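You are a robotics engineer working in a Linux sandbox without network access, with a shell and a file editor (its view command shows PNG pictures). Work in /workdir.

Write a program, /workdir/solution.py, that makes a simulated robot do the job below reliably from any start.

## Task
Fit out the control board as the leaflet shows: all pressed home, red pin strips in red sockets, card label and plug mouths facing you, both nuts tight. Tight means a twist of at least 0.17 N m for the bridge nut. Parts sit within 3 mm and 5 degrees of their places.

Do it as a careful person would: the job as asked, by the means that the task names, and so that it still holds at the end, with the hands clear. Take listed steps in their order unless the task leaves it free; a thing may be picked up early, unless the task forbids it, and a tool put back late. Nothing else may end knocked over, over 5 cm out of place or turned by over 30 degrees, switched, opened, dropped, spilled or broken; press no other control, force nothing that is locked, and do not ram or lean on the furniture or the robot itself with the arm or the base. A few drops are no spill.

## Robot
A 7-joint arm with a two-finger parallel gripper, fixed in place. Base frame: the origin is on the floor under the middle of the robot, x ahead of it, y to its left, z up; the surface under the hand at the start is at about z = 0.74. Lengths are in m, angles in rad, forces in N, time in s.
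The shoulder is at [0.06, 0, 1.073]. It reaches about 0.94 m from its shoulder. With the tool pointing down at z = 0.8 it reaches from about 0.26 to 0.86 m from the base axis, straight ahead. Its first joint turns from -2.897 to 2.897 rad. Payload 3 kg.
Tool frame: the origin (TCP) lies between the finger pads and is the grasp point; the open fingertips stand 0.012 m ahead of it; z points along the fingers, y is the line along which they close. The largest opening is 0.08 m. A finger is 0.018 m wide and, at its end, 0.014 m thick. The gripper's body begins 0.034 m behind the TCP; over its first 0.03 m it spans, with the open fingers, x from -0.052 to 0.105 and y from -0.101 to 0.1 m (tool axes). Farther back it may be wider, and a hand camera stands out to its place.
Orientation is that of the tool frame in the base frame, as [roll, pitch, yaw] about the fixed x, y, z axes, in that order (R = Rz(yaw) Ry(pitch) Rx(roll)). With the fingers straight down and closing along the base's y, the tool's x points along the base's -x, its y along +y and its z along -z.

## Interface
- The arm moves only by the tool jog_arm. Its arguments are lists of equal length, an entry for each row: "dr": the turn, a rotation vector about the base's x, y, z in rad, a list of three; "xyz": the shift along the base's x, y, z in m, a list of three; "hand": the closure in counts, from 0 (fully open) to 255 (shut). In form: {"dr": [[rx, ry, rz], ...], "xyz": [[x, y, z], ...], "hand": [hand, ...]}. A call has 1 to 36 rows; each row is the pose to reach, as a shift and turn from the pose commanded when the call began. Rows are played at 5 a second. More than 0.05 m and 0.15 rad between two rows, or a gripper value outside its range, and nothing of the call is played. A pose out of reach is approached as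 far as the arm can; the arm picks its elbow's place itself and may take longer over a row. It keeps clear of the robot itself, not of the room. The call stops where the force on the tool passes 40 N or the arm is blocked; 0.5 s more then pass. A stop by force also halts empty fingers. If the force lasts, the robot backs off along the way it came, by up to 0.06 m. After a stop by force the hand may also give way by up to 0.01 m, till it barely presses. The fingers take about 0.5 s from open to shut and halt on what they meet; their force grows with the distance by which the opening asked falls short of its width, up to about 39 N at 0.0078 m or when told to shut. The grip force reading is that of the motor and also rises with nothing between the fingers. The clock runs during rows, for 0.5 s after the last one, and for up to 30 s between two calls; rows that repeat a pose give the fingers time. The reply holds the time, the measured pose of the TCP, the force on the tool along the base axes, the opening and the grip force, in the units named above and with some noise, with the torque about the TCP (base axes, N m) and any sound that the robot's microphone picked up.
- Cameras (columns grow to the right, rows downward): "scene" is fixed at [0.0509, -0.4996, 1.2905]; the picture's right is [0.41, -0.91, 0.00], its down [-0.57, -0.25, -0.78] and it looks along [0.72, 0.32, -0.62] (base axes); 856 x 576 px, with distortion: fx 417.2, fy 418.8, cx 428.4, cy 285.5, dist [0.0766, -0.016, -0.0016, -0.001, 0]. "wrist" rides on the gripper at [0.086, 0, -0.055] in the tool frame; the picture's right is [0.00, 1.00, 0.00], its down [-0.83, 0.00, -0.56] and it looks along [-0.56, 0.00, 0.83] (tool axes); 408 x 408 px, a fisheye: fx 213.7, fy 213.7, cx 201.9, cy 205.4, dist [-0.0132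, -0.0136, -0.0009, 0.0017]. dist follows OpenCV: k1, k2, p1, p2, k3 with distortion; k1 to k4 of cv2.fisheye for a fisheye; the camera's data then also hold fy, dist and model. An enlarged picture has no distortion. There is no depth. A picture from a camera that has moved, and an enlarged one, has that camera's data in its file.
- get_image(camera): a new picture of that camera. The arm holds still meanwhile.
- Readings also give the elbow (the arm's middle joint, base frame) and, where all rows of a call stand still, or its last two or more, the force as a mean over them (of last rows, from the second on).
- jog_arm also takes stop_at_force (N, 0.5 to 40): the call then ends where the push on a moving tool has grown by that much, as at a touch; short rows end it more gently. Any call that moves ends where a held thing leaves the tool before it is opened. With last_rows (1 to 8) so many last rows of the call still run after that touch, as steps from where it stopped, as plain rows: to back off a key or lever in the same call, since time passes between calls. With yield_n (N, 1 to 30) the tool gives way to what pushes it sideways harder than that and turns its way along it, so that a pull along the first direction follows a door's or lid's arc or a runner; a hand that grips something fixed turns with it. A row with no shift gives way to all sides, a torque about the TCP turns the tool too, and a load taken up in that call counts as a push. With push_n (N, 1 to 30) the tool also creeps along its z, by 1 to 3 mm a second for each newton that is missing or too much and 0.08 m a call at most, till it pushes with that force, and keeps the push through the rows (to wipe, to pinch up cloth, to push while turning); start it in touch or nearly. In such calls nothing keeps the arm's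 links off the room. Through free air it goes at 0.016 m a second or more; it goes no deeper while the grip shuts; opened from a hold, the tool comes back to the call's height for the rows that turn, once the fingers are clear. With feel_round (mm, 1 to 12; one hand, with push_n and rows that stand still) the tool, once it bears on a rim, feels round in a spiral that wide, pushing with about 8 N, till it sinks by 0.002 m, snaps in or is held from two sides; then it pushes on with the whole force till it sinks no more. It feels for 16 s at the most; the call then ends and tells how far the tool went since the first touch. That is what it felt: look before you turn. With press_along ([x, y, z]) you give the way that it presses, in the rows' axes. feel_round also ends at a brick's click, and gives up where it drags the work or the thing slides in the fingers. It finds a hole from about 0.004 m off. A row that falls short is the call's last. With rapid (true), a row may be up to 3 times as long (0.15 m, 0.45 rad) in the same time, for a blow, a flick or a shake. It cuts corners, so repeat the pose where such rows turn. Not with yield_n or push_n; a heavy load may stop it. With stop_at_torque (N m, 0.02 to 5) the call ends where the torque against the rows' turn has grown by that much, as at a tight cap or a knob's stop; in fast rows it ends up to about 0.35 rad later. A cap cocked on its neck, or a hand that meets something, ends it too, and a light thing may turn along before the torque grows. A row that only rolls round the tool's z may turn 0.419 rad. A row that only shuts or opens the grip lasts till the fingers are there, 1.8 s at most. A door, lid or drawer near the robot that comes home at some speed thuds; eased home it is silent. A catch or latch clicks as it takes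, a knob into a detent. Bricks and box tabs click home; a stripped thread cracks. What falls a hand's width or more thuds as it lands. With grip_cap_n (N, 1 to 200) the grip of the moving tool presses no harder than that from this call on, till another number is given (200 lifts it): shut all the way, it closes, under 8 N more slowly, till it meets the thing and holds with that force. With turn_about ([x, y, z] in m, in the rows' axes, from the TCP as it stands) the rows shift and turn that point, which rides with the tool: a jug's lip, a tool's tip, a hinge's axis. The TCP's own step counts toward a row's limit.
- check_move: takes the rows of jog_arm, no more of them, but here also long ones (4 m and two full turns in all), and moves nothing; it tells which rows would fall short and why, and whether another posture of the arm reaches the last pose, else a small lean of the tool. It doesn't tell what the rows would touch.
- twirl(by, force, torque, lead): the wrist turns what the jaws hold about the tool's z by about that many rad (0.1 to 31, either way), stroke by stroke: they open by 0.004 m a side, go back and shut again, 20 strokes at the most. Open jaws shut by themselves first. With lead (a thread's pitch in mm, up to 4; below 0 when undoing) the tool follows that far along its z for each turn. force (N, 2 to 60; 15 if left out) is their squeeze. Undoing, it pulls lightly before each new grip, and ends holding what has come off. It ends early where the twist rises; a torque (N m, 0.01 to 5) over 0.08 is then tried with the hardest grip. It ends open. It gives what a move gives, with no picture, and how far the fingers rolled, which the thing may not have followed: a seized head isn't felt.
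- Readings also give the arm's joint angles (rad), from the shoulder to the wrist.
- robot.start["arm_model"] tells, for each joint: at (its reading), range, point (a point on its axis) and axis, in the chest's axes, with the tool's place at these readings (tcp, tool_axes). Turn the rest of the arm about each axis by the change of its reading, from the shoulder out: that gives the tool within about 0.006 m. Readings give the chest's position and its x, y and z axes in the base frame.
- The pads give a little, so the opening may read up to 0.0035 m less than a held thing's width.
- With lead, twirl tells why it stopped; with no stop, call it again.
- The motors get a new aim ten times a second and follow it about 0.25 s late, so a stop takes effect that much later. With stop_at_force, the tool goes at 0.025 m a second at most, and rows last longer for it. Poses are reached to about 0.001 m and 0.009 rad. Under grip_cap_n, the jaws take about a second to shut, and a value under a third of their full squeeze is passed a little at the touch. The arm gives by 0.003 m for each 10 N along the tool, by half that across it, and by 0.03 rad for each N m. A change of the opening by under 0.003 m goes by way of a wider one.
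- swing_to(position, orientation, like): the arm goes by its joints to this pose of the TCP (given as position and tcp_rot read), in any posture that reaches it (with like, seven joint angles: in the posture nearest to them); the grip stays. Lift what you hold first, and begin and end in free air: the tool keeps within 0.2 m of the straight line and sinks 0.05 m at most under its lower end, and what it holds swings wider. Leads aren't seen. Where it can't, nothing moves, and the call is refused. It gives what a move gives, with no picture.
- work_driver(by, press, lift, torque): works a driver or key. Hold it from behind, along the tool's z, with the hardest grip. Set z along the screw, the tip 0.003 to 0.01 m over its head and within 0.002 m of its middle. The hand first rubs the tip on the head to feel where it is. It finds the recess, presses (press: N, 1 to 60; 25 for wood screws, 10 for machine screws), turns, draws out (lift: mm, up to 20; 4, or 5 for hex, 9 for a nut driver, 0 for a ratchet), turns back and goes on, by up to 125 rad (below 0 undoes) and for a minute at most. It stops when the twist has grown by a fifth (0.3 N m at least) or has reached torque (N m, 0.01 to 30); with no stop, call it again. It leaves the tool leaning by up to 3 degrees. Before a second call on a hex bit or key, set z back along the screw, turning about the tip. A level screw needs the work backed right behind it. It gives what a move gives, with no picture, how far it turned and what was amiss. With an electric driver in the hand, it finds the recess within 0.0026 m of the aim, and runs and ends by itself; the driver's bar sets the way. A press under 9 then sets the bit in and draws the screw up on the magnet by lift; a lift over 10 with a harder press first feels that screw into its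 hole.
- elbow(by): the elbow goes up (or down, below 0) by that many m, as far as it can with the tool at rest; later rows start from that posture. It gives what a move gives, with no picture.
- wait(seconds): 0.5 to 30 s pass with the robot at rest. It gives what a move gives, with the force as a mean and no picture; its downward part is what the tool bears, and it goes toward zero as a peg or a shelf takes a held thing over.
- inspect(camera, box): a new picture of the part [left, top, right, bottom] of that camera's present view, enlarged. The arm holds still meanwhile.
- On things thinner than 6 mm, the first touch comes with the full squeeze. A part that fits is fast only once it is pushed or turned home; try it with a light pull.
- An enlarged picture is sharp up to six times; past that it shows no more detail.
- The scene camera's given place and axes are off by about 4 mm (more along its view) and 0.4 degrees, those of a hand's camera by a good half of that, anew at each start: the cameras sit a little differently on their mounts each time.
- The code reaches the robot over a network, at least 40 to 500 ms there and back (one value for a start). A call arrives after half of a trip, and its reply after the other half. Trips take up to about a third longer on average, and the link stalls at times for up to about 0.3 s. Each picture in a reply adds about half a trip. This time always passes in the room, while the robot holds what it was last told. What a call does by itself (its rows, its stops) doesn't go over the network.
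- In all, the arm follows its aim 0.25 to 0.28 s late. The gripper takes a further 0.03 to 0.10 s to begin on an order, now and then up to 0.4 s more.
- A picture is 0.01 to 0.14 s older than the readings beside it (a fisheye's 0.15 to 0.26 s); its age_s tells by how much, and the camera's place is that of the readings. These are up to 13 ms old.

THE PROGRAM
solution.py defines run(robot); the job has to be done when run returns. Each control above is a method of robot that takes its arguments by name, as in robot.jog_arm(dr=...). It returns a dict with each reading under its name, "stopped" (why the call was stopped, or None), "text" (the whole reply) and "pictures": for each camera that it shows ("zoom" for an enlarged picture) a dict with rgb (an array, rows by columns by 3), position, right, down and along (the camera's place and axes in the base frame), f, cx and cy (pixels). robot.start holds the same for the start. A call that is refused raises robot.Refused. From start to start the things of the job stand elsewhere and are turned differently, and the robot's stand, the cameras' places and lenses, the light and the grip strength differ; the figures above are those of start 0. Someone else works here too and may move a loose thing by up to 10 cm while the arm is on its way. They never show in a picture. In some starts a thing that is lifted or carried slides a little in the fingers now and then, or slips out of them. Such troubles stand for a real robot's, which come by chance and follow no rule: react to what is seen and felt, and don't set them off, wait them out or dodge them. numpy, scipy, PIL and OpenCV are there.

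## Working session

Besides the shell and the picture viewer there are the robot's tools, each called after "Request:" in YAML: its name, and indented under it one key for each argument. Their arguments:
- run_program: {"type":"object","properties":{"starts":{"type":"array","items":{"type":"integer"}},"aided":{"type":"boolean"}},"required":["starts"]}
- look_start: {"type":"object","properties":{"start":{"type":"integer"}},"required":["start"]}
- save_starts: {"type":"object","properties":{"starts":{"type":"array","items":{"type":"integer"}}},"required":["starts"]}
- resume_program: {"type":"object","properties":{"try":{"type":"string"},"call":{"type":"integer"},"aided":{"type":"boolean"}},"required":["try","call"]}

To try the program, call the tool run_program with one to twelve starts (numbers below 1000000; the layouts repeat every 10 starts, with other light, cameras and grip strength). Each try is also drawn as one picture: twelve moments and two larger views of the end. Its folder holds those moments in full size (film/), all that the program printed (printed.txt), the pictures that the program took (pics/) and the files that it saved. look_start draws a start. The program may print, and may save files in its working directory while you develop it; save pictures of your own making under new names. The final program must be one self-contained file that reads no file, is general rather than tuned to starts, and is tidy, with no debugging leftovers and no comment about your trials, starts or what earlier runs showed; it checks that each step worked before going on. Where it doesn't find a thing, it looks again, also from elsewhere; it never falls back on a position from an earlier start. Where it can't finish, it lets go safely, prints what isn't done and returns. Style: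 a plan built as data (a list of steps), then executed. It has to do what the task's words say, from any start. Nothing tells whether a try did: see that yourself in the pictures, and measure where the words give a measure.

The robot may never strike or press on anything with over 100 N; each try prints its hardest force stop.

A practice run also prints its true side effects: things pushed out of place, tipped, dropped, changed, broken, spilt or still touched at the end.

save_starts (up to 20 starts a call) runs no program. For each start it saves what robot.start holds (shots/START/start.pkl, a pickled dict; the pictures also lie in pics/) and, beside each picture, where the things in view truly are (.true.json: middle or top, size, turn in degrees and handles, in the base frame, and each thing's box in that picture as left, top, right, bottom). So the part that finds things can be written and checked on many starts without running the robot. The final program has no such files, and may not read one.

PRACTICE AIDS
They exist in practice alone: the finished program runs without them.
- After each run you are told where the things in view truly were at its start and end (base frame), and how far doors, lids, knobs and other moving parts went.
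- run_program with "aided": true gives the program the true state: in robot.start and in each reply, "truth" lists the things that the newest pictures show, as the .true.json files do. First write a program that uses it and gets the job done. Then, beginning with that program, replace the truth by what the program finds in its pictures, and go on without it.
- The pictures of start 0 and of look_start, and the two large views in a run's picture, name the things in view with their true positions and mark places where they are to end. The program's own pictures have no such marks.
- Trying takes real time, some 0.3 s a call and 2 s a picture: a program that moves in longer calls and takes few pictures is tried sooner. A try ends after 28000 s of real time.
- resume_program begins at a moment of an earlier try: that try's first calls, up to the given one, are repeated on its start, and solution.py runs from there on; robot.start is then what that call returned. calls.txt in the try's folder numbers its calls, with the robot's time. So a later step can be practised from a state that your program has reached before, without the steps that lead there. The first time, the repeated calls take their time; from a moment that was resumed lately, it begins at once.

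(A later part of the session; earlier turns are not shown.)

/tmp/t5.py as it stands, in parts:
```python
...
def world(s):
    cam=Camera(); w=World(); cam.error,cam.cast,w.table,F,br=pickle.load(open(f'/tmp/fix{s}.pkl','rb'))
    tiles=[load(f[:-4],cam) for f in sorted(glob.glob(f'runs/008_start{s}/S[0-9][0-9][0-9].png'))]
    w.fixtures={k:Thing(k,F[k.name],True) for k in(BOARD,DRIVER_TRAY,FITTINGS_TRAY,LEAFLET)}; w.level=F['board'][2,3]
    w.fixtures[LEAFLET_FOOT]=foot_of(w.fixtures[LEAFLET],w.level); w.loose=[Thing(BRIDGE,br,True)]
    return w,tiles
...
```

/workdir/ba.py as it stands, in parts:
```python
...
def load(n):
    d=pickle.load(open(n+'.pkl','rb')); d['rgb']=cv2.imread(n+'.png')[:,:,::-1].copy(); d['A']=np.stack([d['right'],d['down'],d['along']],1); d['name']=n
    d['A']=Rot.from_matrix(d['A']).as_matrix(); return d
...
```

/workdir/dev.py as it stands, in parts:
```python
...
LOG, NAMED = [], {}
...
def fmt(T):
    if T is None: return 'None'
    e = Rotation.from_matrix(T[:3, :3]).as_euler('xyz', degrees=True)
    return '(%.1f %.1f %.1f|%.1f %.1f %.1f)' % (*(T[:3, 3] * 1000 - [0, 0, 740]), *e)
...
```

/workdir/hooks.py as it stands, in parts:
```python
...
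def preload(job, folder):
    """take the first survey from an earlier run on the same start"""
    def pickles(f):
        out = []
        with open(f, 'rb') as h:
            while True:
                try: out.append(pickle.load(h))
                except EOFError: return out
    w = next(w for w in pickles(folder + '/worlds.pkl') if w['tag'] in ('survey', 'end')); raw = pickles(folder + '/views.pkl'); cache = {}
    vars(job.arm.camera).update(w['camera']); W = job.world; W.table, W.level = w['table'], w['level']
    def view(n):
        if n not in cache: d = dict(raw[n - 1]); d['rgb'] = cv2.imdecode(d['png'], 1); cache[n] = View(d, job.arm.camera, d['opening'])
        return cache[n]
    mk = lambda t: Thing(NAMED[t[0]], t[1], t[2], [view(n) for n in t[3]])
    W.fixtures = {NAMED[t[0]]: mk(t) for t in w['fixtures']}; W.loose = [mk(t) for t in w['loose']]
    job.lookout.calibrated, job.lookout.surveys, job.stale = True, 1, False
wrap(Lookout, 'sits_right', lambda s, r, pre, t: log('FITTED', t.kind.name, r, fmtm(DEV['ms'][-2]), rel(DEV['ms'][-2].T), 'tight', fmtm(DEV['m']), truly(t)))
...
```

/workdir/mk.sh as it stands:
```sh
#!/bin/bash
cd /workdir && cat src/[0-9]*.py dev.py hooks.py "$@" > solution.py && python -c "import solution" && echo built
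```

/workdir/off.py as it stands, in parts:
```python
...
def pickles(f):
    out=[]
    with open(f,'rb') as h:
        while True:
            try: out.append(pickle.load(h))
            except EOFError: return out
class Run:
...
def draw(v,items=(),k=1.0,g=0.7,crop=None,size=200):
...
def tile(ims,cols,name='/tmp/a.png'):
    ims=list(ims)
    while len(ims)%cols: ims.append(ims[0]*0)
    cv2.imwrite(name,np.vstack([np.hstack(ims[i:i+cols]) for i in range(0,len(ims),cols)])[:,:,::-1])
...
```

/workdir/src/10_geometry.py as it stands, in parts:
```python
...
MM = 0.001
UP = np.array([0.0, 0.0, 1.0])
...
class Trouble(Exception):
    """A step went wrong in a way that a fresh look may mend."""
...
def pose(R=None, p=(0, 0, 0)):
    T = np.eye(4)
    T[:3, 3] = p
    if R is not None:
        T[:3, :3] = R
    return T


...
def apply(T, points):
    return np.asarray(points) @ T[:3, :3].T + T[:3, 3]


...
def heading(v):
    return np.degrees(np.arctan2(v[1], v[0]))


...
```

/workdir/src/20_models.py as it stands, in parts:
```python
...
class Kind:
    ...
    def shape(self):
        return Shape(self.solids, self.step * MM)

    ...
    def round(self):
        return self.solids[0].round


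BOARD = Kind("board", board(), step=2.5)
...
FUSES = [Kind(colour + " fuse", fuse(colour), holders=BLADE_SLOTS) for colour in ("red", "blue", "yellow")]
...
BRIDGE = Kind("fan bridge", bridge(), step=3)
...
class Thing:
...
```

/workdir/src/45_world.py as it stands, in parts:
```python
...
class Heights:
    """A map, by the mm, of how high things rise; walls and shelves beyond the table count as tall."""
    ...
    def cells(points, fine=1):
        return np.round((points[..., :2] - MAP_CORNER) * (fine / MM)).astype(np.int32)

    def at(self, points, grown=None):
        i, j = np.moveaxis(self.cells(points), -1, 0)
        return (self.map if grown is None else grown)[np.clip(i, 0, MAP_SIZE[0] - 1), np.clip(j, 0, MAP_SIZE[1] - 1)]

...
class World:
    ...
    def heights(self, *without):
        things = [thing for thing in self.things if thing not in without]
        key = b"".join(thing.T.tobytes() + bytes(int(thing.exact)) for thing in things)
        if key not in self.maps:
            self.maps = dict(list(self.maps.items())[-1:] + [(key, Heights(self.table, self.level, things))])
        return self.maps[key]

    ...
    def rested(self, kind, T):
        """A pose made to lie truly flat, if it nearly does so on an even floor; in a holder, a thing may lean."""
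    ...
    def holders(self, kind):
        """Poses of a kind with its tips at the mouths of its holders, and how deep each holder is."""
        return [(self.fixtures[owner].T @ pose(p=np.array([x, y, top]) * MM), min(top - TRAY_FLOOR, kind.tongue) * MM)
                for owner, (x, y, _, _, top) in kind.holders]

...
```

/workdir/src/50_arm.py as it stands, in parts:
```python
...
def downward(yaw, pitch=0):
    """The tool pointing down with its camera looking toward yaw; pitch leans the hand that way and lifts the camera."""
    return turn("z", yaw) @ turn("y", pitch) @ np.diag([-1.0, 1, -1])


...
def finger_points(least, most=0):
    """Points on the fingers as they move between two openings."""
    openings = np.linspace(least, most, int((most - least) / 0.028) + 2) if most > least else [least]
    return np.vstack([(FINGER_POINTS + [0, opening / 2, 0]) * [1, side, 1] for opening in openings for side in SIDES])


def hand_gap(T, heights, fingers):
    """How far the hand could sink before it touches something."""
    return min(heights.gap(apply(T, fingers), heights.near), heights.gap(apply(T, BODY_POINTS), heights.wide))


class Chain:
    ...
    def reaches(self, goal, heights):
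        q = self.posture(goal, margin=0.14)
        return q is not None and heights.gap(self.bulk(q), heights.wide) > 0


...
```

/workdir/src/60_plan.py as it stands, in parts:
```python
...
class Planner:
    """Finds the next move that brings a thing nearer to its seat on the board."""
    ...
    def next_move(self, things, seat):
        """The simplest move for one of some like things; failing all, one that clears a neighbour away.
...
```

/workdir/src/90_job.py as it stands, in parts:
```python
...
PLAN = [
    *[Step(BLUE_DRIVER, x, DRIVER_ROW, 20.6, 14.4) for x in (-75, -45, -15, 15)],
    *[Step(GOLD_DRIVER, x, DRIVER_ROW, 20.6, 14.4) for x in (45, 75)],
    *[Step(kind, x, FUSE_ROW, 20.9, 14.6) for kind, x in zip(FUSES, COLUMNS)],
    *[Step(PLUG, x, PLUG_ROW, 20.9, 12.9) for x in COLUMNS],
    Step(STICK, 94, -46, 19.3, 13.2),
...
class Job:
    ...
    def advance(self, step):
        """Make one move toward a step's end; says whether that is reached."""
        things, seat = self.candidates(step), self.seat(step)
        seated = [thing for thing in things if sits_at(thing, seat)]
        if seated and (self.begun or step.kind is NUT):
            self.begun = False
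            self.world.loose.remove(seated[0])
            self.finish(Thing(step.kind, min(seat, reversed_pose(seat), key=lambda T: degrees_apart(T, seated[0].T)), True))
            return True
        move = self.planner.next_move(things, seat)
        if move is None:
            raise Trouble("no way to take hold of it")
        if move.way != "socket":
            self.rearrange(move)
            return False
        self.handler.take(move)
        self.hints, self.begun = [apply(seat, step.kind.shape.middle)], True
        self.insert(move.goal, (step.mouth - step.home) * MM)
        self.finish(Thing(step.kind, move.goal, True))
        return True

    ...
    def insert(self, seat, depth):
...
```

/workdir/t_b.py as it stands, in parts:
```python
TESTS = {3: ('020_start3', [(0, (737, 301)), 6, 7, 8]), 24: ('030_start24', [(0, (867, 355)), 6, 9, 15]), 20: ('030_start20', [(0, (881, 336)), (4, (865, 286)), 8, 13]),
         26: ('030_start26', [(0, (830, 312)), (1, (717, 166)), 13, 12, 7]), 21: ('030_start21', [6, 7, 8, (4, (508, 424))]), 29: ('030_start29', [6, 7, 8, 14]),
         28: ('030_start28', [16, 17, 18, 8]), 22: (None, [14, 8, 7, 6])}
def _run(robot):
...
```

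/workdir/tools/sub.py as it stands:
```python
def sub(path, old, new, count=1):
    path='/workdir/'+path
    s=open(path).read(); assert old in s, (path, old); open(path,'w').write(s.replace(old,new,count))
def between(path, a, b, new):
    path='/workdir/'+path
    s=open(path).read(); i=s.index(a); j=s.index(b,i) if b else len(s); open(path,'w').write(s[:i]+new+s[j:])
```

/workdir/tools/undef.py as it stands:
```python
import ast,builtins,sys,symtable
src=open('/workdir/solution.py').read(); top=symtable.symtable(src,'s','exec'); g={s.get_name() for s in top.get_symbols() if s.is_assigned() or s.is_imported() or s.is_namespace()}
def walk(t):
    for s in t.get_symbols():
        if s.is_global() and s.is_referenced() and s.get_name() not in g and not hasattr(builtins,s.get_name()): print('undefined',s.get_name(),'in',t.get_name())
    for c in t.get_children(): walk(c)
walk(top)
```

```bash
cd /workdir; cat > /tmp/q.py <<'EOF'
exec(open('/workdir/off.py').read())
w=[x for x in pickles('/tmp/mock_start28/worlds.pkl')][-1]
r=Run('030_start28'); W=r.world
mk=lambda t: Thing(NAMED[t[0]],t[1],t[2],[])
W.fixtures={NAMED[t[0]]:mk(t) for t in w['fixtures']}; W.loose=[mk(t) for t in w['loose']]; W.fitted=[mk(t) for t in w['fitted']]
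def plot(W,name='/tmp/a.png',marks=()):
    m=W.heights().map; im=np.clip((m-W.level)/0.05*255,0,255).astype(np.uint8); im=cv2.applyColorMap(im,cv2.COLORMAP_JET)
    for p in marks: cv2.circle(im,Heights.cells(p)[::-1].tolist(),4,(255,255,255),1)
    cv2.imwrite(name,im[150:900,250:1450][::-1,::-1])
k=FUSES[2]; plot(W,marks=[T[:3,3] for T,d in W.holders(k)])
th=next(t for t in W.loose if t.kind is k); H=W.heights(th)
for T,d in W.holders(k):
    free=H.at(apply(T,k.shape.corners*[1,1,0])).max()<T[2,3]+1.5*MM
    out=[]
    for yaw in (90,270):
        for pitch in (-36,51):
            tool=pose(downward(heading(T[:3,0])+yaw,pitch),T[:3,3]+0.008*UP)
            out.append('%5.0f/%d'%(1000*hand_gap(tool,H,finger_points(.019,.025)), r.chain.reaches(tool,H)))
    print(np.round(T[:2,3]*1000),free,*out)
EOF
python /tmp/q.py
```

```text
[731. -97.] True   -26/1  -134/0   -92/0   -36/0
[ 731. -157.] True    -7/1  -134/0   -28/0    -7/0
[ 731. -217.] True    -7/1    -7/0    -7/0    -7/0
[732. 457.] True   -10/1    -7/0    -7/0    -7/1
[662. 456.] True    -7/1    -7/0    -7/0    -7/0
[733. 382.] True    -7/1  -138/0    -8/0    -7/0
[663. 381.] True    -7/0   -34/0    -7/0    -7/0
[733. 307.] True   -10/1  -141/0   -95/0   -22/1
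[663. 306.] True   -21/1   -37/0   -21/0   -20/1
```

View /tmp/a.png

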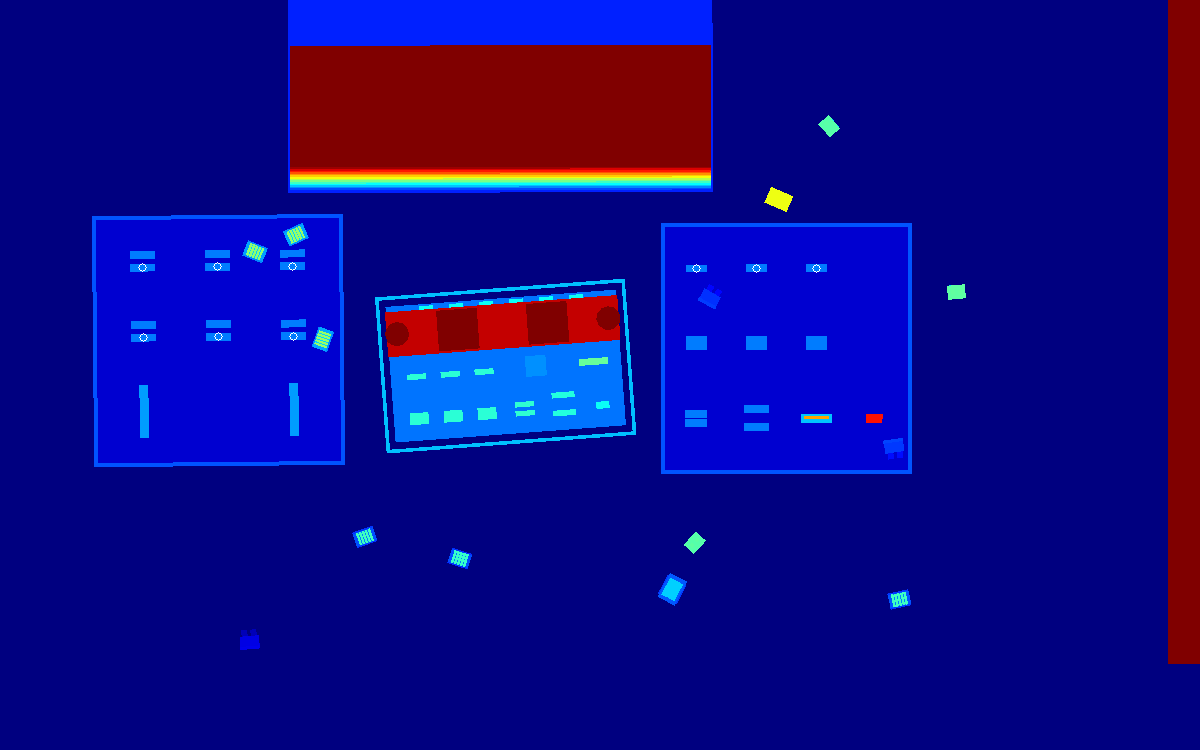

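```bash
cd /workdir; sed -i "s/\[16, 17, 18, 8\]/[16, 17, 18, 12, 13]/" t_b.py; ./mk.sh t_b.py; for f in 020_start3 030_start24 030_start20 030_start26 030_start21 030_start29; do (timeout 100 python mock.py $f 0 1 2>&1 | tail -8 | tr '\n' ';'; echo " <- $f") & [ $(jobs -r | wc -l) -ge 2 ] && wait -n; done; wait
```

```text
built
step 0 True;step 6 True;step 7 True;step 8 True;187 MB 517 s 12 cpu 67 pics; <- 020_start3
step 0 True;step 6 True;step 9 True;step 15 True;216 MB 458 s 16 cpu 62 pics; <- 030_start24
memory card: 'NoneType' object has no attribute 'thing';memory card: 'NoneType' object has no attribute 'thing';memory card: 'NoneType' object has no attribute 'thing';memory card: 'NoneType' object has no attribute 'thing';memory card: 'NoneType' object has no attribute 'thing';memory card: 'NoneType' object has no attribute 'thing';step 13 False;189 MB 432 s 8 cpu 49 pics; <- 030_start20
step 0 True;step 1 True;step 13 True;step 12 True;step 7 True;191 MB 512 s 16 cpu 64 pics; <- 030_start26
step 6 True;step 7 True;step 8 True;step 4 True;202 MB 656 s 36 cpu 76 pics; <- 030_start21
step 6 True;step 7 True;step 8 True;step 14 True;201 MB 688 s 38 cpu 75 pics; <- 030_start29
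```

```bash
cd /workdir; sed -i "s/(4, (865, 286)), 8, 13\]/(4, (865, 286)), 8, 12, 13]/; s/(1, (717, 166)), 13, 12, 7/(1, (717, 166)), 12, 13, 7/" t_b.py; ./mk.sh t_b.py; timeout 100 python mock.py 030_start20 0 1 2>&1 | tail -8 | tr '\n' ';'
```

```text
built
memory card: 'NoneType' object has no attribute 'thing';memory card: 'NoneType' object has no attribute 'thing';memory card: 'NoneType' object has no attribute 'thing';memory card: 'NoneType' object has no attribute 'thing';memory card: 'NoneType' object has no attribute 'thing';memory card: 'NoneType' object has no attribute 'thing';step 13 False;189 MB 524 s 9 cpu 49 pics;
```

```bash
cd /workdir; grep -E "STEP|MOVE|TROUBLE" /tmp/mock_start20/log.txt | cut -c1-200 | head -24; grep -A14 -m1 BUG /tmp/mock_start20/log.txt;  cat > /tmp/plot.py <<'EOF'
exec(open('/workdir/off.py').read())
def plot(W,name='/tmp/a.png',marks=()):
    m=W.heights().map; im=np.clip((m-W.level)/0.05*255,0,255).astype(np.uint8); im=cv2.applyColorMap(im,cv2.COLORMAP_JET)
    for p in marks: cv2.circle(im,Heights.cells(p)[::-1].tolist(),4,(255,255,255),1)
    cv2.imwrite(name,im[200:850,300:1400][::-1,::-1])
def mockworld(n,r,k=-1):
    w=pickles('/tmp/mock_start%d/worlds.pkl'%n)[k]; W=r.world; mk=lambda t: Thing(NAMED[t[0]],t[1],t[2],[])
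    W.fixtures={NAMED[t[0]]:mk(t) for t in w['fixtures']}; W.loose=[mk(t) for t in w['loose']]; W.fitted=[mk(t) for t in w['fitted']]; return W
EOF
python -c "
exec(open('/tmp/plot.py').read())
r=Run('030_start20'); W=mockworld(20,r); plot(W)
for t in W.loose: print(t.kind.name,fmt(t.T))"
```

```text
   0.0   1.2 p37 === STEP 0 blue driver
   0.0   1.9 p37 MOVE table blue driver (881.1 336.2 0.4|0.0 -0.0 77.5) -> [ 370. -340.] [x y167 p48>y-13 p48 a51 w14.0 o30.3 c5.2]
  57.6   2.8 p40 MOVE socket blue driver (370.0 -340.0 0.1|-0.0 0.0 -102.5) -> [690.  89.] [y y-103 p0>y-86 p-0 a110 w12.5 o25.4 c0.0]
 121.2   2.9 p43 === STEP 4 gold driver
 121.2   3.7 p43 MOVE table gold driver (865.3 286.4 0.4|0.1 -0.2 -120.3) -> [ 370. -340.] [x y150 p33>y-0 p33 a86 w14.0 o30.3 c4.0]
 180.2   3.8 p46 MOVE socket gold driver (370.0 -340.0 0.1|-0.0 0.0 89.7) -> [698. -31.] [y y90 p0>y-86 p-0 a110 w12.5 o25.4 c0.0]
 246.8   4.0 p49 === STEP 8 yellow fuse
 246.8   8.1 p49 MOVE NONE
 246.8   8.1 p49 STEP TROUBLE no way to take hold of it
    H = JOB[0].handler; L = JOB[0].lookout; m = MOVE[0]; k = m.thing.kind
    H = JOB[0].handler; L = JOB[0].lookout; m = MOVE[0]; k = m.thing.kind
    H = JOB[0].handler; L = JOB[0].lookout; m = MOVE[0]; k = m.thing.kind
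    H = JOB[0].handler; L = JOB[0].lookout; m = MOVE[0]; k = m.thing.kind
    H = JOB[0].handler; L = JOB[0].lookout; m = MOVE[0]; k = m.thing.kind
    H = JOB[0].handler; L = JOB[0].lookout; m = MOVE[0]; k = m.thing.kind
    H = JOB[0].handler; L = JOB[0].lookout; m = MOVE[0]; k = m.thing.kind
    H = JOB[0].handler; L = JOB[0].lookout; m = MOVE[0]; k = m.thing.kind
    H = JOB[0].handler; L = JOB[0].lookout; m = MOVE[0]; k = m.thing.kind
    H = JOB[0].handler; L = JOB[0].lookout; m = MOVE[0]; k = m.thing.kind
    H = JOB[0].handler; L = JOB[0].lookout; m = MOVE[0]; k = m.thing.kind
    H = JOB[0].handler; L = JOB[0].lookout; m = MOVE[0]; k = m.thing.kind
    H = JOB[0].handler; L = JOB[0].lookout; m = MOVE[0]; k = m.thing.kind
    H = JOB[0].handler; L = JOB[0].lookout; m = MOVE[0]; k = m.thing.kind
    H = JOB[0].handler; L = JOB[0].lookout; m = MOVE[0]; k = m.thing.kind
 252.4   8.1 p49 BUG Traceback (most recent call last):
  File "/workdir/solution.py", line 2738, in advance
    try: return _advance(self, step)
                ~~~~~~~~^^^^^^^^^^^^
  File "/workdir/solution.py", line 2508, in advance
    things, seat = self.candidates(step), self.seat(step)
                   ~~~~~~~~~~~~~~~^^^^^^
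  File "/workdir/solution.py", line 2760, in only
    things = [t for t in every(step) if all(norm((t.middle - o)[:2]) > 10 * MM for o in others)]
                         ~~~~~^^^^^^
  File "/workdir/solution.py", line 2495, in candidates
    self.lookout.survey(self.hints)
    ~~~~~~~~~~~~~~~~~~~^^^^^^^^^^^^
  File "/workdir/solution.py", line 2607, in new
    try: r = old(self, *a, **k)
fan bridge (580.5 282.8 13.0|0.0 0.0 90.0)
blue driver (634.0 206.9 3.7|0.0 -0.2 162.5)
blue driver (409.7 198.2 0.5|-0.0 0.0 -41.3)
blue driver (472.8 18.6 0.4|-0.0 -0.0 152.5)
gold driver (432.7 236.4 0.4|-0.0 0.0 88.5)
radio module (523.0 99.1 0.0|0.6 -0.1 -159.1)
plug (549.3 -486.9 -0.3|0.0 0.0 135.7)
plug (556.1 -205.1 4.3|-1.1 -1.3 89.8)
plug (850.6 -255.1 0.3|-1.2 0.0 131.1)
memory card (582.3 -317.4 3.8|-0.0 -0.0 -90.3)
nut (535.1 -111.3 -0.2|-0.0 0.0 -55.4)
red fuse (476.3 -39.0 1.7|86.2 0.3 152.1)
nut (486.1 -221.3 0.5|0.0 -0.0 59.7)
memory stick (580.9 -375.1 5.1|0.0 -0.0 -88.1)
blue fuse (742.6 -470.3 3.0|-96.4 -1.9 78.6)
relay (440.6 -206.8 0.4|-0.0 -0.0 69.9)
yellow fuse (715.5 -141.6 2.2|-95.6 1.1 -127.3)
```

```bash
cd /workdir; cat > /tmp/q.py <<'EOF'
exec(open('/tmp/plot.py').read())
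for name in ('030_start20','021_start0'):
    r=Run(name); W=r.world; k=FUSES[2]; th=next(t for t in W.loose if t.kind is k)
    print(fmt(th.T), np.round(th.middle*1000,1), W.level, 'rested', fmt(W.rested(k,th.T)), [v.n for v in th.views])
    st=PLAN[8]; S=W.fixtures[BOARD].T@pose(p=np.array([st.x,st.y,st.home])*MM)
    P=Planner(W,r.chain); P.next_move([th],S)
    if name[:3]=='030': ims=[draw(v,[(k.shape,th.T)],crop=(th.middle,.025),size=400) for v in th.views]
    else: ims+=[draw(v,[(k.shape,th.T)],crop=(th.middle,.025),size=400) for v in th.views]
tile(ims,3)
import json
for t in json.load(open(glob.glob('/workdir/shots/0/pics/*scene*.true.json')[0])) if 0 else []: pass
EOF
python /tmp/q.py; grep -h -i "yellow" runs/031_start20/log.txt | cut -c1-200 | head
```

```text
(715.5 -141.6 2.2|-95.6 1.1 -127.3) [ 722.8 -147.1  741.3] 0.7401 rested (715.5 -141.6 2.1|-87.5 -0.0 -127.2) [79, 80]
   0.0   5.4 p0 MOVE NONE
(715.5 -141.4 2.6|-86.2 -0.7 -128.4) [ 722.7 -147.1  743.2] 0.7401 rested (715.5 -141.4 2.1|-87.5 0.0 -128.4) [78, 79]
   0.0   7.5 p0 MOVE drag yellow fuse (715.5 -141.4 2.6|-86.2 -0.7 -128.4) -> [ 737. -120.] [x y-15 p0>y-15 p0 a0 w0.0 o0.0 c0.0]
 285.1  68.2 p84 identify [ 718. -145.    9.] [54, 56] yellow fuse s241 e0.90 c0.95 l265 dinf (715.7 -142.0 1.5|-87.2 -0.4 -128.7); gold driver s-115 e0.43 c0.56 l667 d0 ;
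1550.8 271.5 p191 === STEP 8 yellow fuse
1550.8 280.6 p191 MOVE drag yellow fuse (715.7 -142.0 1.5|-87.2 -0.4 -128.7) -> [ 731. -127.] [x y-15 p-0>y-15 p-0 a0 w0.0 o0.0 c0.0]
1565.1 280.8 p192  over s139 e0.94 c0.98 l150 dinf [ 0.08  0.08 -0.  ] TRUE yellow fuse d[-0.7  1.8 -0.3] dyaw -179 tilt 87/87 z[-1.  5.]
1586.9 282.3 p194 identify [ 738. -133.    2.] [193, 194] yellow fuse s279 e0.93 c0.99 l297 dinf (729.2 -125.8 1.5|-87.3 0.6 -128.9);
1586.9 284.2 p194 MOVE table yellow fuse (729.2 -125.8 1.5|-87.3 0.6 -128.9) -> [391. 301.] [x y-39 p-3>y-9 p-3 a38 w19.1 o29.2 c3.2]
1595.5 284.4 p195  over s127 e0.94 c0.95 l140 dinf [0.07 0.09 0.18] TRUE yellow fuse d[-0.2  1.5 -0.3] dyaw 180 tilt 87/87 z[-1.  5.]
1633.7 285.5 p197 identify [400. 300.   2.] [196, 197] yellow fuse s266 e0.95 c0.96 l284 dinf (390.8 300.9 1.6|-87.5 -0.0 -98.3);
1633.7 286.9 p197 MOVE holder yellow fuse (390.8 300.9 1.6|-87.5 -0.0 -98.3) -> [ 730. -257.] [x y-8 p52>y0 p-36 a16 w19.1 o29.1 c8.4]
1642.5 287.1 p198  over s156 e0.98 c1.00 l159 dinf [-0.51  0.14  0.55] TRUE yellow fuse d[-0.1  1.1 -0.4] dyaw 179 tilt 87/88 z[-1.  5.]
```

View /tmp/a.png

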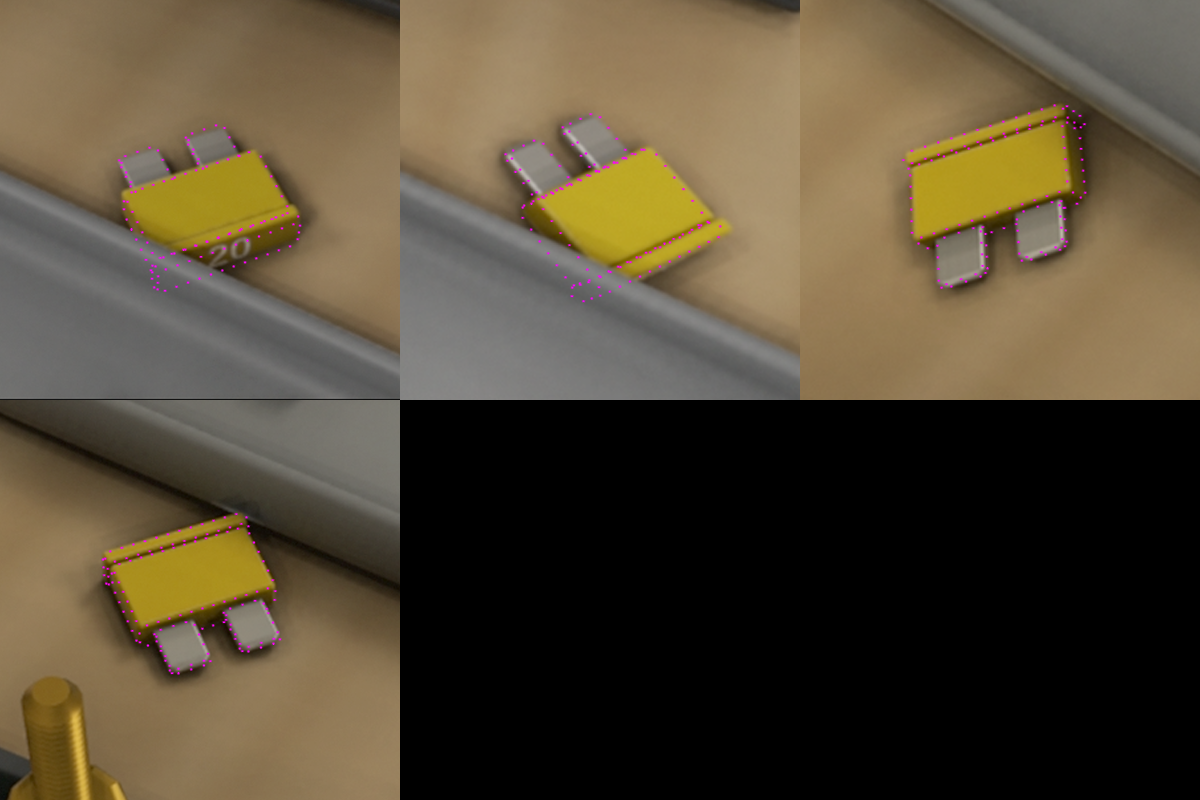

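```bash
cd /workdir; cat > /tmp/ed3.py <<'EOF'
import sys; sys.path.insert(0,'/tmp')
from sub import *
sub('src/90_job.py', '''        if move is None:
            raise Trouble("no way to take hold of it")''', '''        if move is None:
            self.world.loose = [thing for thing in self.world.loose if thing not in things]
            self.hints, self.searches = [thing.middle for thing in things], self.searches + 1
            raise Trouble("no way to take hold of it")''')
sub('hooks.py', '''    job.lookout.calibrated,''', '''    for t in W.loose:
        if t.kind is not BRIDGE: t.T = W.rested(t.kind, t.T)
    job.lookout.calibrated,''')
EOF
python /tmp/ed3.py; ./mk.sh t_b.py; python /tmp/undef.py; timeout 100 python mock.py 030_start20 0 1 2>&1 | tail -8 | tr '\n' ';'
```

```text
built
step 0 True;step 4 True;step 8 True;step 12 True;step 13 True;201 MB 567 s 10 cpu 68 pics;
```

Request:
run_program:
  starts: [3,24,20,26,21,29,28,22]
  aided: true

```text
start 3: the program ran to its end; ended at 824 s after 418 calls; force stops 0; side effects: none; picture: runs/033_start3/film.png
truly, at the start (base frame, m): control board middle [0.669, -0.003, 0.77], turned -86.0 degrees; fan bridge middle [0.518, 0.321, 0.758], turned -28.0 degrees; blue stepper driver middle [0.555, 0.147, 0.751], turned 0.0 degrees; blue stepper driver middle [0.737, 0.301, 0.758], turned -132.0 degrees; blue stepper driver middle [0.784, 0.09, 0.751], turned -14.0 degrees; blue stepper driver middle [0.675, 0.459, 0.751], turned 69.0 degrees; gold stepper driver middle [0.555, -0.01, 0.751], turned -131.0 degrees; gold stepper driver middle [0.558, 0.107, 0.751], turned 117.0 degrees; red fuse middle [0.624, -0.208, 0.746], turned 70.0 degrees; blue fuse middle [0.451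, -0.244, 0.742], turned 139.0 degrees; terminal plug middle [0.768, -0.228, 0.755], turned -75.0 degrees; terminal plug middle [0.504, -0.305, 0.751], turned -27.0 degrees; terminal plug middle [0.622, -0.249, 0.755], turned 33.0 degrees; plug-in relay middle [0.403, -0.327, 0.755], turned -146.0 degrees; radio module middle [0.633, -0.475, 0.748], turned 4.0 degrees; memory card middle [0.582, -0.317, 0.76], turned -90.0 degrees
truly, at the end (base frame, m): control board middle [0.669, -0.003, 0.77], turned -86.0 degrees; fan bridge middle [0.524, 0.308, 0.758], turned -27.0 degrees; blue stepper driver middle [0.704, 0.075, 0.765], turned -86.0 degrees; blue stepper driver middle [0.746, 0.297, 0.757], turned -132.0 degrees; blue stepper driver middle [0.784, 0.09, 0.751], turned -14.0 degrees; blue stepper driver middle [0.675, 0.459, 0.751], turned 69.0 degrees; gold stepper driver middle [0.555, -0.01, 0.751], turned -131.0 degrees; gold stepper driver middle [0.558, 0.107, 0.751], turned 117.0 degrees; red fuse middle [0.659, 0.087, 0.764], turned 94.0 degrees; blue fuse middle [0.662, 0.053, 0.764], turned 94.0 degrees; yellow fuse middle [0.664, 0.019, 0.764], turned 94.0 degrees; terminal plug middle [0.768, -0.228, 0.755], turned -75.0 degrees; terminal plug middle [0.504, -0.305, 0.751], turned -27.0 degrees; terminal plug middle [0.622, -0.249, 0.755], turned 33.0 degrees; plug-in relay middle [0.403, -0.327, 0.755], turned -146.0 degrees; radio module middle [0.633, -0.475, 0.748], turned 4.0 degrees
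blue driver: it is caught in its tray
blue driver: it is caught in its tray
step 0 True
step 6 True
step 7 True
step 8 True
362 MB 823 s 34 cpu 133 pics

start 24: the program ran to its end; ended at 484 s after 213 calls; force stops 0; side effects: none; picture: runs/033_start24/film.png
truly, at the start (base frame, m): control board middle [0.684, 0.051, 0.77], turned -90.0 degrees; fan bridge middle [0.546, 0.304, 0.76], turned -87.0 degrees; blue stepper driver middle [0.735, 0.231, 0.755], turned 53.0 degrees; blue stepper driver middle [0.867, 0.355, 0.751], turned 33.0 degrees; blue stepper driver middle [0.82, 0.323, 0.751], turned -42.0 degrees; blue stepper driver middle [0.702, 0.536, 0.751], turned 61.0 degrees; gold stepper driver middle [0.536, 0.111, 0.751], turned 140.0 degrees; gold stepper driver middle [0.687, 0.296, 0.755], turned -143.0 degrees; red fuse middle [0.731, -0.09, 0.742], turned 96.0 degrees; blue fuse middle [0.505, 0.012, 0.742], turned -122.0 degrees; yellow fuse middle [0.546, -0.055, 0.742], turned -34.0 degrees; terminal plug middle [0.438, -0.015, 0.751], turned 130.0 degrees; terminal plug middle [0.617, -0.143, 0.75], turned -92.0 degrees; terminal plug middle [0.678, -0.144, 0.755], turned -120.0 degrees; plug-in relay middle [0.648, -0.409, 0.748], turned -178.0 degrees; radio module middle [0.478, -0.39, 0.748], turned -71.0 degrees
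truly, at the end (base frame, m): control board middle [0.684, 0.051, 0.77], turned -90.0 degrees; fan bridge middle [0.546, 0.304, 0.76], turned -87.0 degrees; blue stepper driver middle [0.735, 0.231, 0.755], turned 53.0 degrees; blue stepper driver middle [0.724, 0.126, 0.765], turned -90.0 degrees; blue stepper driver middle [0.702, 0.536, 0.751], turned 61.0 degrees; gold stepper driver middle [0.536, 0.111, 0.751], turned 140.0 degrees; gold stepper driver middle [0.687, 0.296, 0.755], turned -143.0 degrees; red fuse middle [0.68, 0.141, 0.764], turned 90.0 degrees; blue fuse middle [0.505, 0.012, 0.742], turned -122.0 degrees; yellow fuse middle [0.546, -0.055, 0.742], turned -34.0 degrees; terminal plug middle [0.438, -0.015, 0.751], turned 130.0 degrees; terminal plug middle [0.617, -0.143, 0.75], turned -92.0 degrees; plug-in relay middle [0.64, 0.035, 0.768], turned 90.0 degrees; radio module middle [0.478, -0.39, 0.748], turned -71.0 degrees; memory card middle [0.582, -0.267, 0.76], turned -90.0 degrees; memory stick middle [0.581, -0.325, 0.764], turned -90.0 degrees
step 0 True
step 6 True
step 9 True
step 15 True
324 MB 484 s 24 cpu 65 pics

start 20: the program ran to its end; ended at 649 s after 296 calls; force stops 0; side effects: none; picture: runs/033_start20/film.png
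truly, at the start (base frame, m): control board middle [0.656, 0.012, 0.77], turned -86.0 degrees; fan bridge middle [0.581, 0.283, 0.761], turned -90.0 degrees; blue stepper driver middle [0.41, 0.199, 0.751], turned -41.0 degrees; blue stepper driver middle [0.881, 0.336, 0.751], turned 78.0 degrees; blue stepper driver middle [0.473, 0.019, 0.751], turned 152.0 degrees; blue stepper driver middle [0.634, 0.207, 0.755], turned 162.0 degrees; gold stepper driver middle [0.433, 0.237, 0.751], turned 89.0 degrees; gold stepper driver middle [0.865, 0.287, 0.751], turned -120.0 degrees; red fuse middle [0.48, -0.031, 0.742], turned 152.0 degrees; blue fuse middle [0.734, -0.468, 0.742], turned -102.0 degrees; yellow fuse middle [0.723, -0.147, 0.742], turned 52.0 degrees; terminal plug middle [0.549, -0.486, 0.751], turned 134.0 degrees; terminal plug middle [0.851, -0.255, 0.751], turned 130.0 degrees; terminal plug middle [0.556, -0.205, 0.755], turned 89.0 degrees; plug-in relay middle [0.441, -0.206, 0.755], turned 69.0 degrees; radio module middle [0.523, 0.099, 0.748], turned -159.0 degrees
truly, at the end (base frame, m): control board middle [0.656, 0.012, 0.77], turned -86.0 degrees; fan bridge middle [0.581, 0.283, 0.761], turned -90.0 degrees; blue stepper driver middle [0.41, 0.199, 0.751], turned -41.0 degrees; blue stepper driver middle [0.691, 0.089, 0.765], turned -86.0 degrees; blue stepper driver middle [0.473, 0.019, 0.751], turned 152.0 degrees; blue stepper driver middle [0.634, 0.207, 0.755], turned 162.0 degrees; gold stepper driver middle [0.433, 0.237, 0.751], turned 89.0 degrees; gold stepper driver middle [0.698, -0.03, 0.765], turned -86.0 degrees; red fuse middle [0.48, -0.031, 0.742], turned 152.0 degrees; blue fuse middle [0.734, -0.468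, 0.742], turned -102.0 degrees; yellow fuse middle [0.65, 0.034, 0.764], turned 94.0 degrees; terminal plug middle [0.549, -0.486, 0.751], turned 134.0 degrees; terminal plug middle [0.851, -0.255, 0.751], turned 130.0 degrees; terminal plug middle [0.557, -0.205, 0.755], turned 90.0 degrees; plug-in relay middle [0.441, -0.206, 0.755], turned 69.0 degrees; radio module middle [0.523, 0.099, 0.748], turned -159.0 degrees
blue driver: the blue driver isn't where it was
step 0 True
step 4 True
step 8 True
step 12 True
step 13 True
335 MB 648 s 22 cpu 97 pics

start 26: the program ran to its end; ended at 517 s after 224 calls; force stops 0; side effects: none; picture: runs/033_start26/film.png
truly, at the start (base frame, m): control board middle [0.519, -0.033, 0.77], turned 4.0 degrees; fan bridge middle [0.506, 0.216, 0.754], turned -89.0 degrees; blue stepper driver middle [0.83, 0.312, 0.751], turned 131.0 degrees; blue stepper driver middle [0.742, -0.007, 0.751], turned 14.0 degrees; blue stepper driver middle [0.749, 0.114, 0.751], turned -155.0 degrees; blue stepper driver middle [0.718, 0.166, 0.757], turned -22.0 degrees; gold stepper driver middle [0.594, 0.234, 0.755], turned -134.0 degrees; gold stepper driver middle [0.622, 0.375, 0.755], turned -173.0 degrees; red fuse middle [0.719, 0.051, 0.742], turned 98.0 degrees; blue fuse middle [0.767, -0.245, 0.742], turned -173.0 degrees; yellow fuse middle [0.718, -0.147, 0.742], turned -94.0 degrees; terminal plug middle [0.523, -0.38, 0.755], turned -57.0 degrees; terminal plug middle [0.659, 0.08, 0.751], turned -112.0 degrees; terminal plug middle [0.667, -0.307, 0.755], turned 176.0 degrees; plug-in relay middle [0.64, 0.125, 0.755], turned -41.0 degrees; radio module middle [0.512, -0.235, 0.753], turned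 104.0 degrees
truly, at the end (base frame, m): control board middle [0.519, -0.033, 0.77], turned 4.0 degrees; fan bridge middle [0.506, 0.216, 0.754], turned -89.0 degrees; blue stepper driver middle [0.442, 0.003, 0.765], turned 4.0 degrees; blue stepper driver middle [0.742, -0.007, 0.751], turned 14.0 degrees; blue stepper driver middle [0.749, 0.114, 0.751], turned -155.0 degrees; blue stepper driver middle [0.472, 0.005, 0.765], turned 4.0 degrees; gold stepper driver middle [0.594, 0.234, 0.755], turned -134.0 degrees; gold stepper driver middle [0.622, 0.375, 0.755], turned -173.0 degrees; red fuse middle [0.719, 0.051, 0.742], turned 98.0 degrees; blue fuse middle [0.464, -0.04, 0.764], turned -176.0 degrees; yellow fuse middle [0.718, -0.147, 0.742], turned -94.0 degrees; terminal plug middle [0.523, -0.38, 0.755], turned -57.0 degrees; terminal plug middle [0.659, 0.08, 0.751], turned -112.0 degrees; terminal plug middle [0.667, -0.307, 0.755], turned 176.0 degrees; plug-in relay middle [0.64, 0.125, 0.755], turned -41.0 degrees; radio module middle [0.512, -0.235, 0.753], turned 104.0 degrees
step 0 True
step 1 True
step 12 True
step 13 True
step 7 True
326 MB 516 s 22 cpu 66 pics

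start 21: the program ran to its end; ended at 644 s after 272 calls; force stops 0; side effects: none; picture: runs/033_start21/film.png
truly, at the start (base frame, m): control board middle [0.646, 0.061, 0.77], turned -92.0 degrees; fan bridge middle [0.581, 0.333, 0.761], turned -90.0 degrees; blue stepper driver middle [0.829, 0.296, 0.751], turned 89.0 degrees; blue stepper driver middle [0.768, -0.011, 0.751], turned -17.0 degrees; blue stepper driver middle [0.531, 0.112, 0.751], turned -144.0 degrees; blue stepper driver middle [0.395, 0.245, 0.751], turned 150.0 degrees; gold stepper driver middle [0.754, 0.471, 0.751], turned -13.0 degrees; gold stepper driver middle [0.507, 0.424, 0.75], turned -161.0 degrees; red fuse middle [0.476, -0.273, 0.742], turned -118.0 degrees; blue fuse middle [0.708, -0.241, 0.746], turned -67.0 degrees; yellow fuse middle [0.542, -0.14, 0.746], turned 93.0 degrees; terminal plug middle [0.472, 0.083, 0.751], turned -174.0 degrees; terminal plug middle [0.479, -0.008, 0.751], turned 103.0 degrees; terminal plug middle [0.77, -0.074, 0.751], turned 33.0 degrees; plug-in relay middle [0.79, -0.309, 0.755], turned -64.0 degrees; radio module middle [0.732, -0.42, 0.748], turned -138.0 degrees
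truly, at the end (base frame, m): control board middle [0.646, 0.061, 0.77], turned -92.0 degrees; fan bridge middle [0.581, 0.333, 0.761], turned -90.0 degrees; blue stepper driver middle [0.829, 0.296, 0.751], turned 89.0 degrees; blue stepper driver middle [0.768, -0.011, 0.751], turned -17.0 degrees; blue stepper driver middle [0.531, 0.112, 0.751], turned -144.0 degrees; blue stepper driver middle [0.395, 0.245, 0.751], turned 150.0 degrees; gold stepper driver middle [0.754, 0.471, 0.751], turned -13.0 degrees; gold stepper driver middle [0.685, 0.015, 0.765], turned -92.0 degrees; red fuse middle [0.645, 0.151, 0.764], turned 88.0 degrees; blue fuse middle [0.644, 0.118, 0.764], turned 88.0 degrees; yellow fuse middle [0.643, 0.083, 0.764], turned 88.0 degrees; terminal plug middle [0.472, 0.083, 0.751], turned -174.0 degrees; terminal plug middle [0.479, -0.008, 0.751], turned 103.0 degrees; terminal plug middle [0.77, -0.074, 0.751], turned 33.0 degrees; plug-in relay middle [0.79, -0.309, 0.755], turned -64.0 degrees; radio module middle [0.732, -0.42, 0.748], turned -138.0 degrees
step 6 True
step 7 True
step 8 True
step 4 True
328 MB 643 s 40 cpu 75 pics

start 29: the program ran to its end; ended at 892 s after 436 calls; force stops 0; side effects: none; picture: runs/033_start29/film.png
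truly, at the start (base frame, m): control board middle [0.661, 0.048, 0.77], turned -90.0 degrees; fan bridge middle [0.469, 0.402, 0.747], turned -98.0 degrees; blue stepper driver middle [0.728, 0.435, 0.755], turned -22.0 degrees; blue stepper driver middle [0.568, 0.356, 0.755], turned 66.0 degrees; blue stepper driver middle [0.66, 0.345, 0.755], turned 91.0 degrees; blue stepper driver middle [0.716, 0.393, 0.755], turned 77.0 degrees; gold stepper driver middle [0.655, 0.383, 0.755], turned 97.0 degrees; gold stepper driver middle [0.495, 0.087, 0.751], turned 136.0 degrees; red fuse middle [0.865, -0.275, 0.742], turned 24.0 degrees; blue fuse middle [0.536, -0.29, 0.75], turned 91.0 degrees; yellow fuse middle [0.694, -0.277, 0.746], turned -83.0 degrees; terminal plug middle [0.618, -0.138, 0.755], turned -69.0 degrees; terminal plug middle [0.559, 0.054, 0.751], turned 92.0 degrees; terminal plug middle [0.771, -0.076, 0.751], turned 61.0 degrees; plug-in relay middle [0.508, -0.131, 0.755], turned 153.0 degrees; radio module middle [0.745, -0.388, 0.75], turned -4.0 degrees
truly, at the end (base frame, m): control board middle [0.661, 0.048, 0.77], turned -90.0 degrees; fan bridge middle [0.469, 0.402, 0.747], turned -98.0 degrees; blue stepper driver middle [0.728, 0.435, 0.755], turned -22.0 degrees; blue stepper driver middle [0.568, 0.356, 0.755], turned 66.0 degrees; blue stepper driver middle [0.66, 0.345, 0.755], turned 91.0 degrees; blue stepper driver middle [0.716, 0.393, 0.755], turned 77.0 degrees; gold stepper driver middle [0.655, 0.383, 0.755], turned 97.0 degrees; gold stepper driver middle [0.495, 0.087, 0.751], turned 136.0 degrees; red fuse middle [0.657, 0.138, 0.764], turned 90.0 degrees; blue fuse middle [0.657, 0.104, 0.764], turned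 90.0 degrees; yellow fuse middle [0.657, 0.07, 0.764], turned 90.0 degrees; terminal plug middle [0.619, -0.138, 0.755], turned -69.0 degrees; terminal plug middle [0.559, 0.054, 0.751], turned 92.0 degrees; terminal plug middle [0.771, -0.076, 0.751], turned 61.0 degrees; plug-in relay middle [0.508, -0.131, 0.755], turned 153.0 degrees; radio module middle [0.619, -0.007, 0.762], turned -90.0 degrees
red fuse: the red fuse isn't where it was
red fuse: stopped in row 21: the held thing left the tool; the commanded pose is now the measured one
step 6 True
step 7 True
step 8 True
step 14 True
352 MB 891 s 59 cpu 137 pics

start 28: the program ran to its end; ended at 1152 s after 289 calls; force stops 0; side effects: board card is still touched; picture: runs/033_start28/film.png
truly, at the start (base frame, m): control board middle [0.633, 0.094, 0.77], turned -86.0 degrees; fan bridge middle [0.537, 0.381, 0.759], turned -119.0 degrees; blue stepper driver middle [0.747, 0.344, 0.755], turned 68.0 degrees; blue stepper driver middle [0.44, 0.139, 0.751], turned 72.0 degrees; blue stepper driver middle [0.758, 0.146, 0.751], turned 72.0 degrees; blue stepper driver middle [0.765, 0.304, 0.755], turned 114.0 degrees; gold stepper driver middle [0.66, 0.277, 0.755], turned -19.0 degrees; gold stepper driver middle [0.462, 0.234, 0.751], turned 109.0 degrees; red fuse middle [0.551, -0.295, 0.746], turned 98.0 degrees; blue fuse middle [0.703, -0.112, 0.746], turned -119.0 degrees; yellow fuse middle [0.771, 0.107, 0.742], turned 6.0 degrees; terminal plug middle [0.457, -0.095, 0.751], turned -42.0 degrees; terminal plug middle [0.873, -0.23, 0.751], turned 42.0 degrees; terminal plug middle [0.707, -0.357, 0.751], turned 95.0 degrees; plug-in relay middle [0.8, -0.179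, 0.755], turned -114.0 degrees; radio module middle [0.41, -0.073, 0.748], turned 152.0 degrees
truly, at the end (base frame, m): control board middle [0.633, 0.09, 0.77], turned -86.0 degrees; fan bridge middle [0.673, 0.093, 0.79], turned 94.0 degrees; blue stepper driver middle [0.44, 0.139, 0.751], turned 72.0 degrees; gold stepper driver middle [0.66, 0.276, 0.755], turned -19.0 degrees; gold stepper driver middle [0.462, 0.234, 0.751], turned 109.0 degrees; red fuse middle [0.551, -0.295, 0.746], turned 98.0 degrees; blue fuse middle [0.703, -0.112, 0.746], turned -119.0 degrees; terminal plug middle [0.457, -0.095, 0.751], turned -42.0 degrees; terminal plug middle [0.873, -0.23, 0.751], turned 42.0 degrees; terminal plug middle [0.707, -0.357, 0.751], turned 95.0 degrees; plug-in relay middle [0.8, -0.179, 0.755], turned -114.0 degrees; radio module middle [0.41, -0.073, 0.748], turned 152.0 degrees; memory card middle [0.655, -0.097, 0.784], turned -60.0 degrees; memory stick middle [0.593, -0.007, 0.772], turned -86.0 degrees; bridge nut middle [0.666, 0.199, 0.793], turned -44.0 degrees; control board fittings tray middle [0.651, -0.187, 0.748], turned -90.0 degrees
step 16 True
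nut: the nut isn't where it was
step 17 True
step 18 True
step 12 True
Traceback (most recent call last):
  File "solution.py", line 2688, in run
    try: _run(Spy(robot))
         ~~~~^^^^^^^^^^^^
  File "solution.py", line 2768, in _run
    print('step', number, job.carry_out(step))
                          ~~~~~~~~~~~~~^^^^^^
  File "solution.py", line 2481, in carry_out
    if self.advance(step):
       ~~~~~~~~~~~~^^^^^^
  File "solution.py", line 2742, in advance
    try: return _advance(self, step)
                ~~~~~~~~^^^^^^^^^^^^
  File "solution.py", line 2521, in advance
    self.rearrange(move)
    ~~~~~~~~~~~~~~^^^^^^
  File "solution.py", line 2540, in rearrange
    handler.take(move)
    ~~~~~~~~~~~~^^^^^^
  File "solution.py", line 2664, in new
    try: r = old(self, *a, **k)
             ~~~^^^^^^^^^^^^^^^
  File "solution.py", line 2240, in take
    if self.comes_alone(empty):
       ~~~~~~~~~~~~~~~~^^^^^^^
  File "solution.py", line 2664, in new
    try: r = old(self, *a, **k)
             ~~~^^^^^^^^^^^^^^^
  File "solution.py", line 2223, in comes_alone
    arm.play(arm.plumb(above, 3 * MM) + [above] * 2)
    ~~~~~~~~^^^^^^^^^^^^^^^^^^^^^^^^^^^^^^^^^^^^^^^^
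  File "solution.py", line 1416, in play
    if stopped := self.jog(rows, **options):
                  ~~~~~~~~^^^^^^^^^^^^^^^^^
  File "solution.py", line 1398, in jog
    reply = self.robot.jog_arm(
  File "solution.py", line 2683, in g
    if r.get('clock', 0) > DEV.get('limit', 1e9): raise SystemExit('time limit')
                                                  ^^^^^^^^^^^^^^^^^^^^^^^^^^^^^^
SystemExit: time limit
341 MB 1150 s 219 cpu 103 pics

start 22: the program ran to its end; ended at 1056 s after 546 calls; force stops 0; side effects: none; picture: runs/033_start22/film.png
truly, at the start (base frame, m): control board middle [0.648, 0.103, 0.77], turned -95.0 degrees; fan bridge middle [0.5, 0.123, 0.747], turned 84.0 degrees; blue stepper driver middle [0.736, 0.571, 0.751], turned 19.0 degrees; blue stepper driver middle [0.634, 0.527, 0.751], turned 41.0 degrees; blue stepper driver middle [0.736, 0.528, 0.747], turned 179.0 degrees; blue stepper driver middle [0.754, 0.358, 0.755], turned -133.0 degrees; gold stepper driver middle [0.473, 0.296, 0.751], turned 103.0 degrees; gold stepper driver middle [0.667, 0.432, 0.755], turned 131.0 degrees; red fuse middle [0.401, -0.138, 0.742], turned 145.0 degrees; blue fuse middle [0.771, -0.029, 0.742], turned -139.0 degrees; yellow fuse middle [0.553, -0.283, 0.746], turned 146.0 degrees; terminal plug middle [0.674, -0.127, 0.755], turned 44.0 degrees; terminal plug middle [0.82, -0.204, 0.751], turned 180.0 degrees; terminal plug middle [0.776, 0.038, 0.751], turned 35.0 degrees; plug-in relay middle [0.638, -0.38, 0.755], turned -113.0 degrees; radio module middle [0.543, -0.145, 0.752], turned 117.0 degrees
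truly, at the end (base frame, m): control board middle [0.648, 0.103, 0.77], turned -95.0 degrees; fan bridge middle [0.5, 0.123, 0.747], turned 84.0 degrees; blue stepper driver middle [0.736, 0.571, 0.751], turned 19.0 degrees; blue stepper driver middle [0.634, 0.527, 0.751], turned 41.0 degrees; blue stepper driver middle [0.736, 0.528, 0.747], turned 179.0 degrees; blue stepper driver middle [0.752, 0.359, 0.755], turned -133.0 degrees; gold stepper driver middle [0.473, 0.296, 0.751], turned 103.0 degrees; gold stepper driver middle [0.665, 0.433, 0.755], turned 131.0 degrees; red fuse middle [0.651, 0.192, 0.764], turned 85.0 degrees; blue fuse middle [0.648, 0.159, 0.764], turned 85.0 degrees; yellow fuse middle [0.646, 0.126, 0.764], turned 85.0 degrees; terminal plug middle [0.674, -0.127, 0.755], turned 44.0 degrees; terminal plug middle [0.82, -0.204, 0.751], turned 180.0 degrees; terminal plug middle [0.776, 0.038, 0.751], turned 35.0 degrees; plug-in relay middle [0.638, -0.38, 0.755], turned -113.0 degrees; radio module middle [0.601, 0.051, 0.763], turned -95.0 degrees
step 14 True
yellow fuse: the nut isn't where it was
step 8 True
step 7 True
step 6 True
418 MB 1055 s 69 cpu 181 pics
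```

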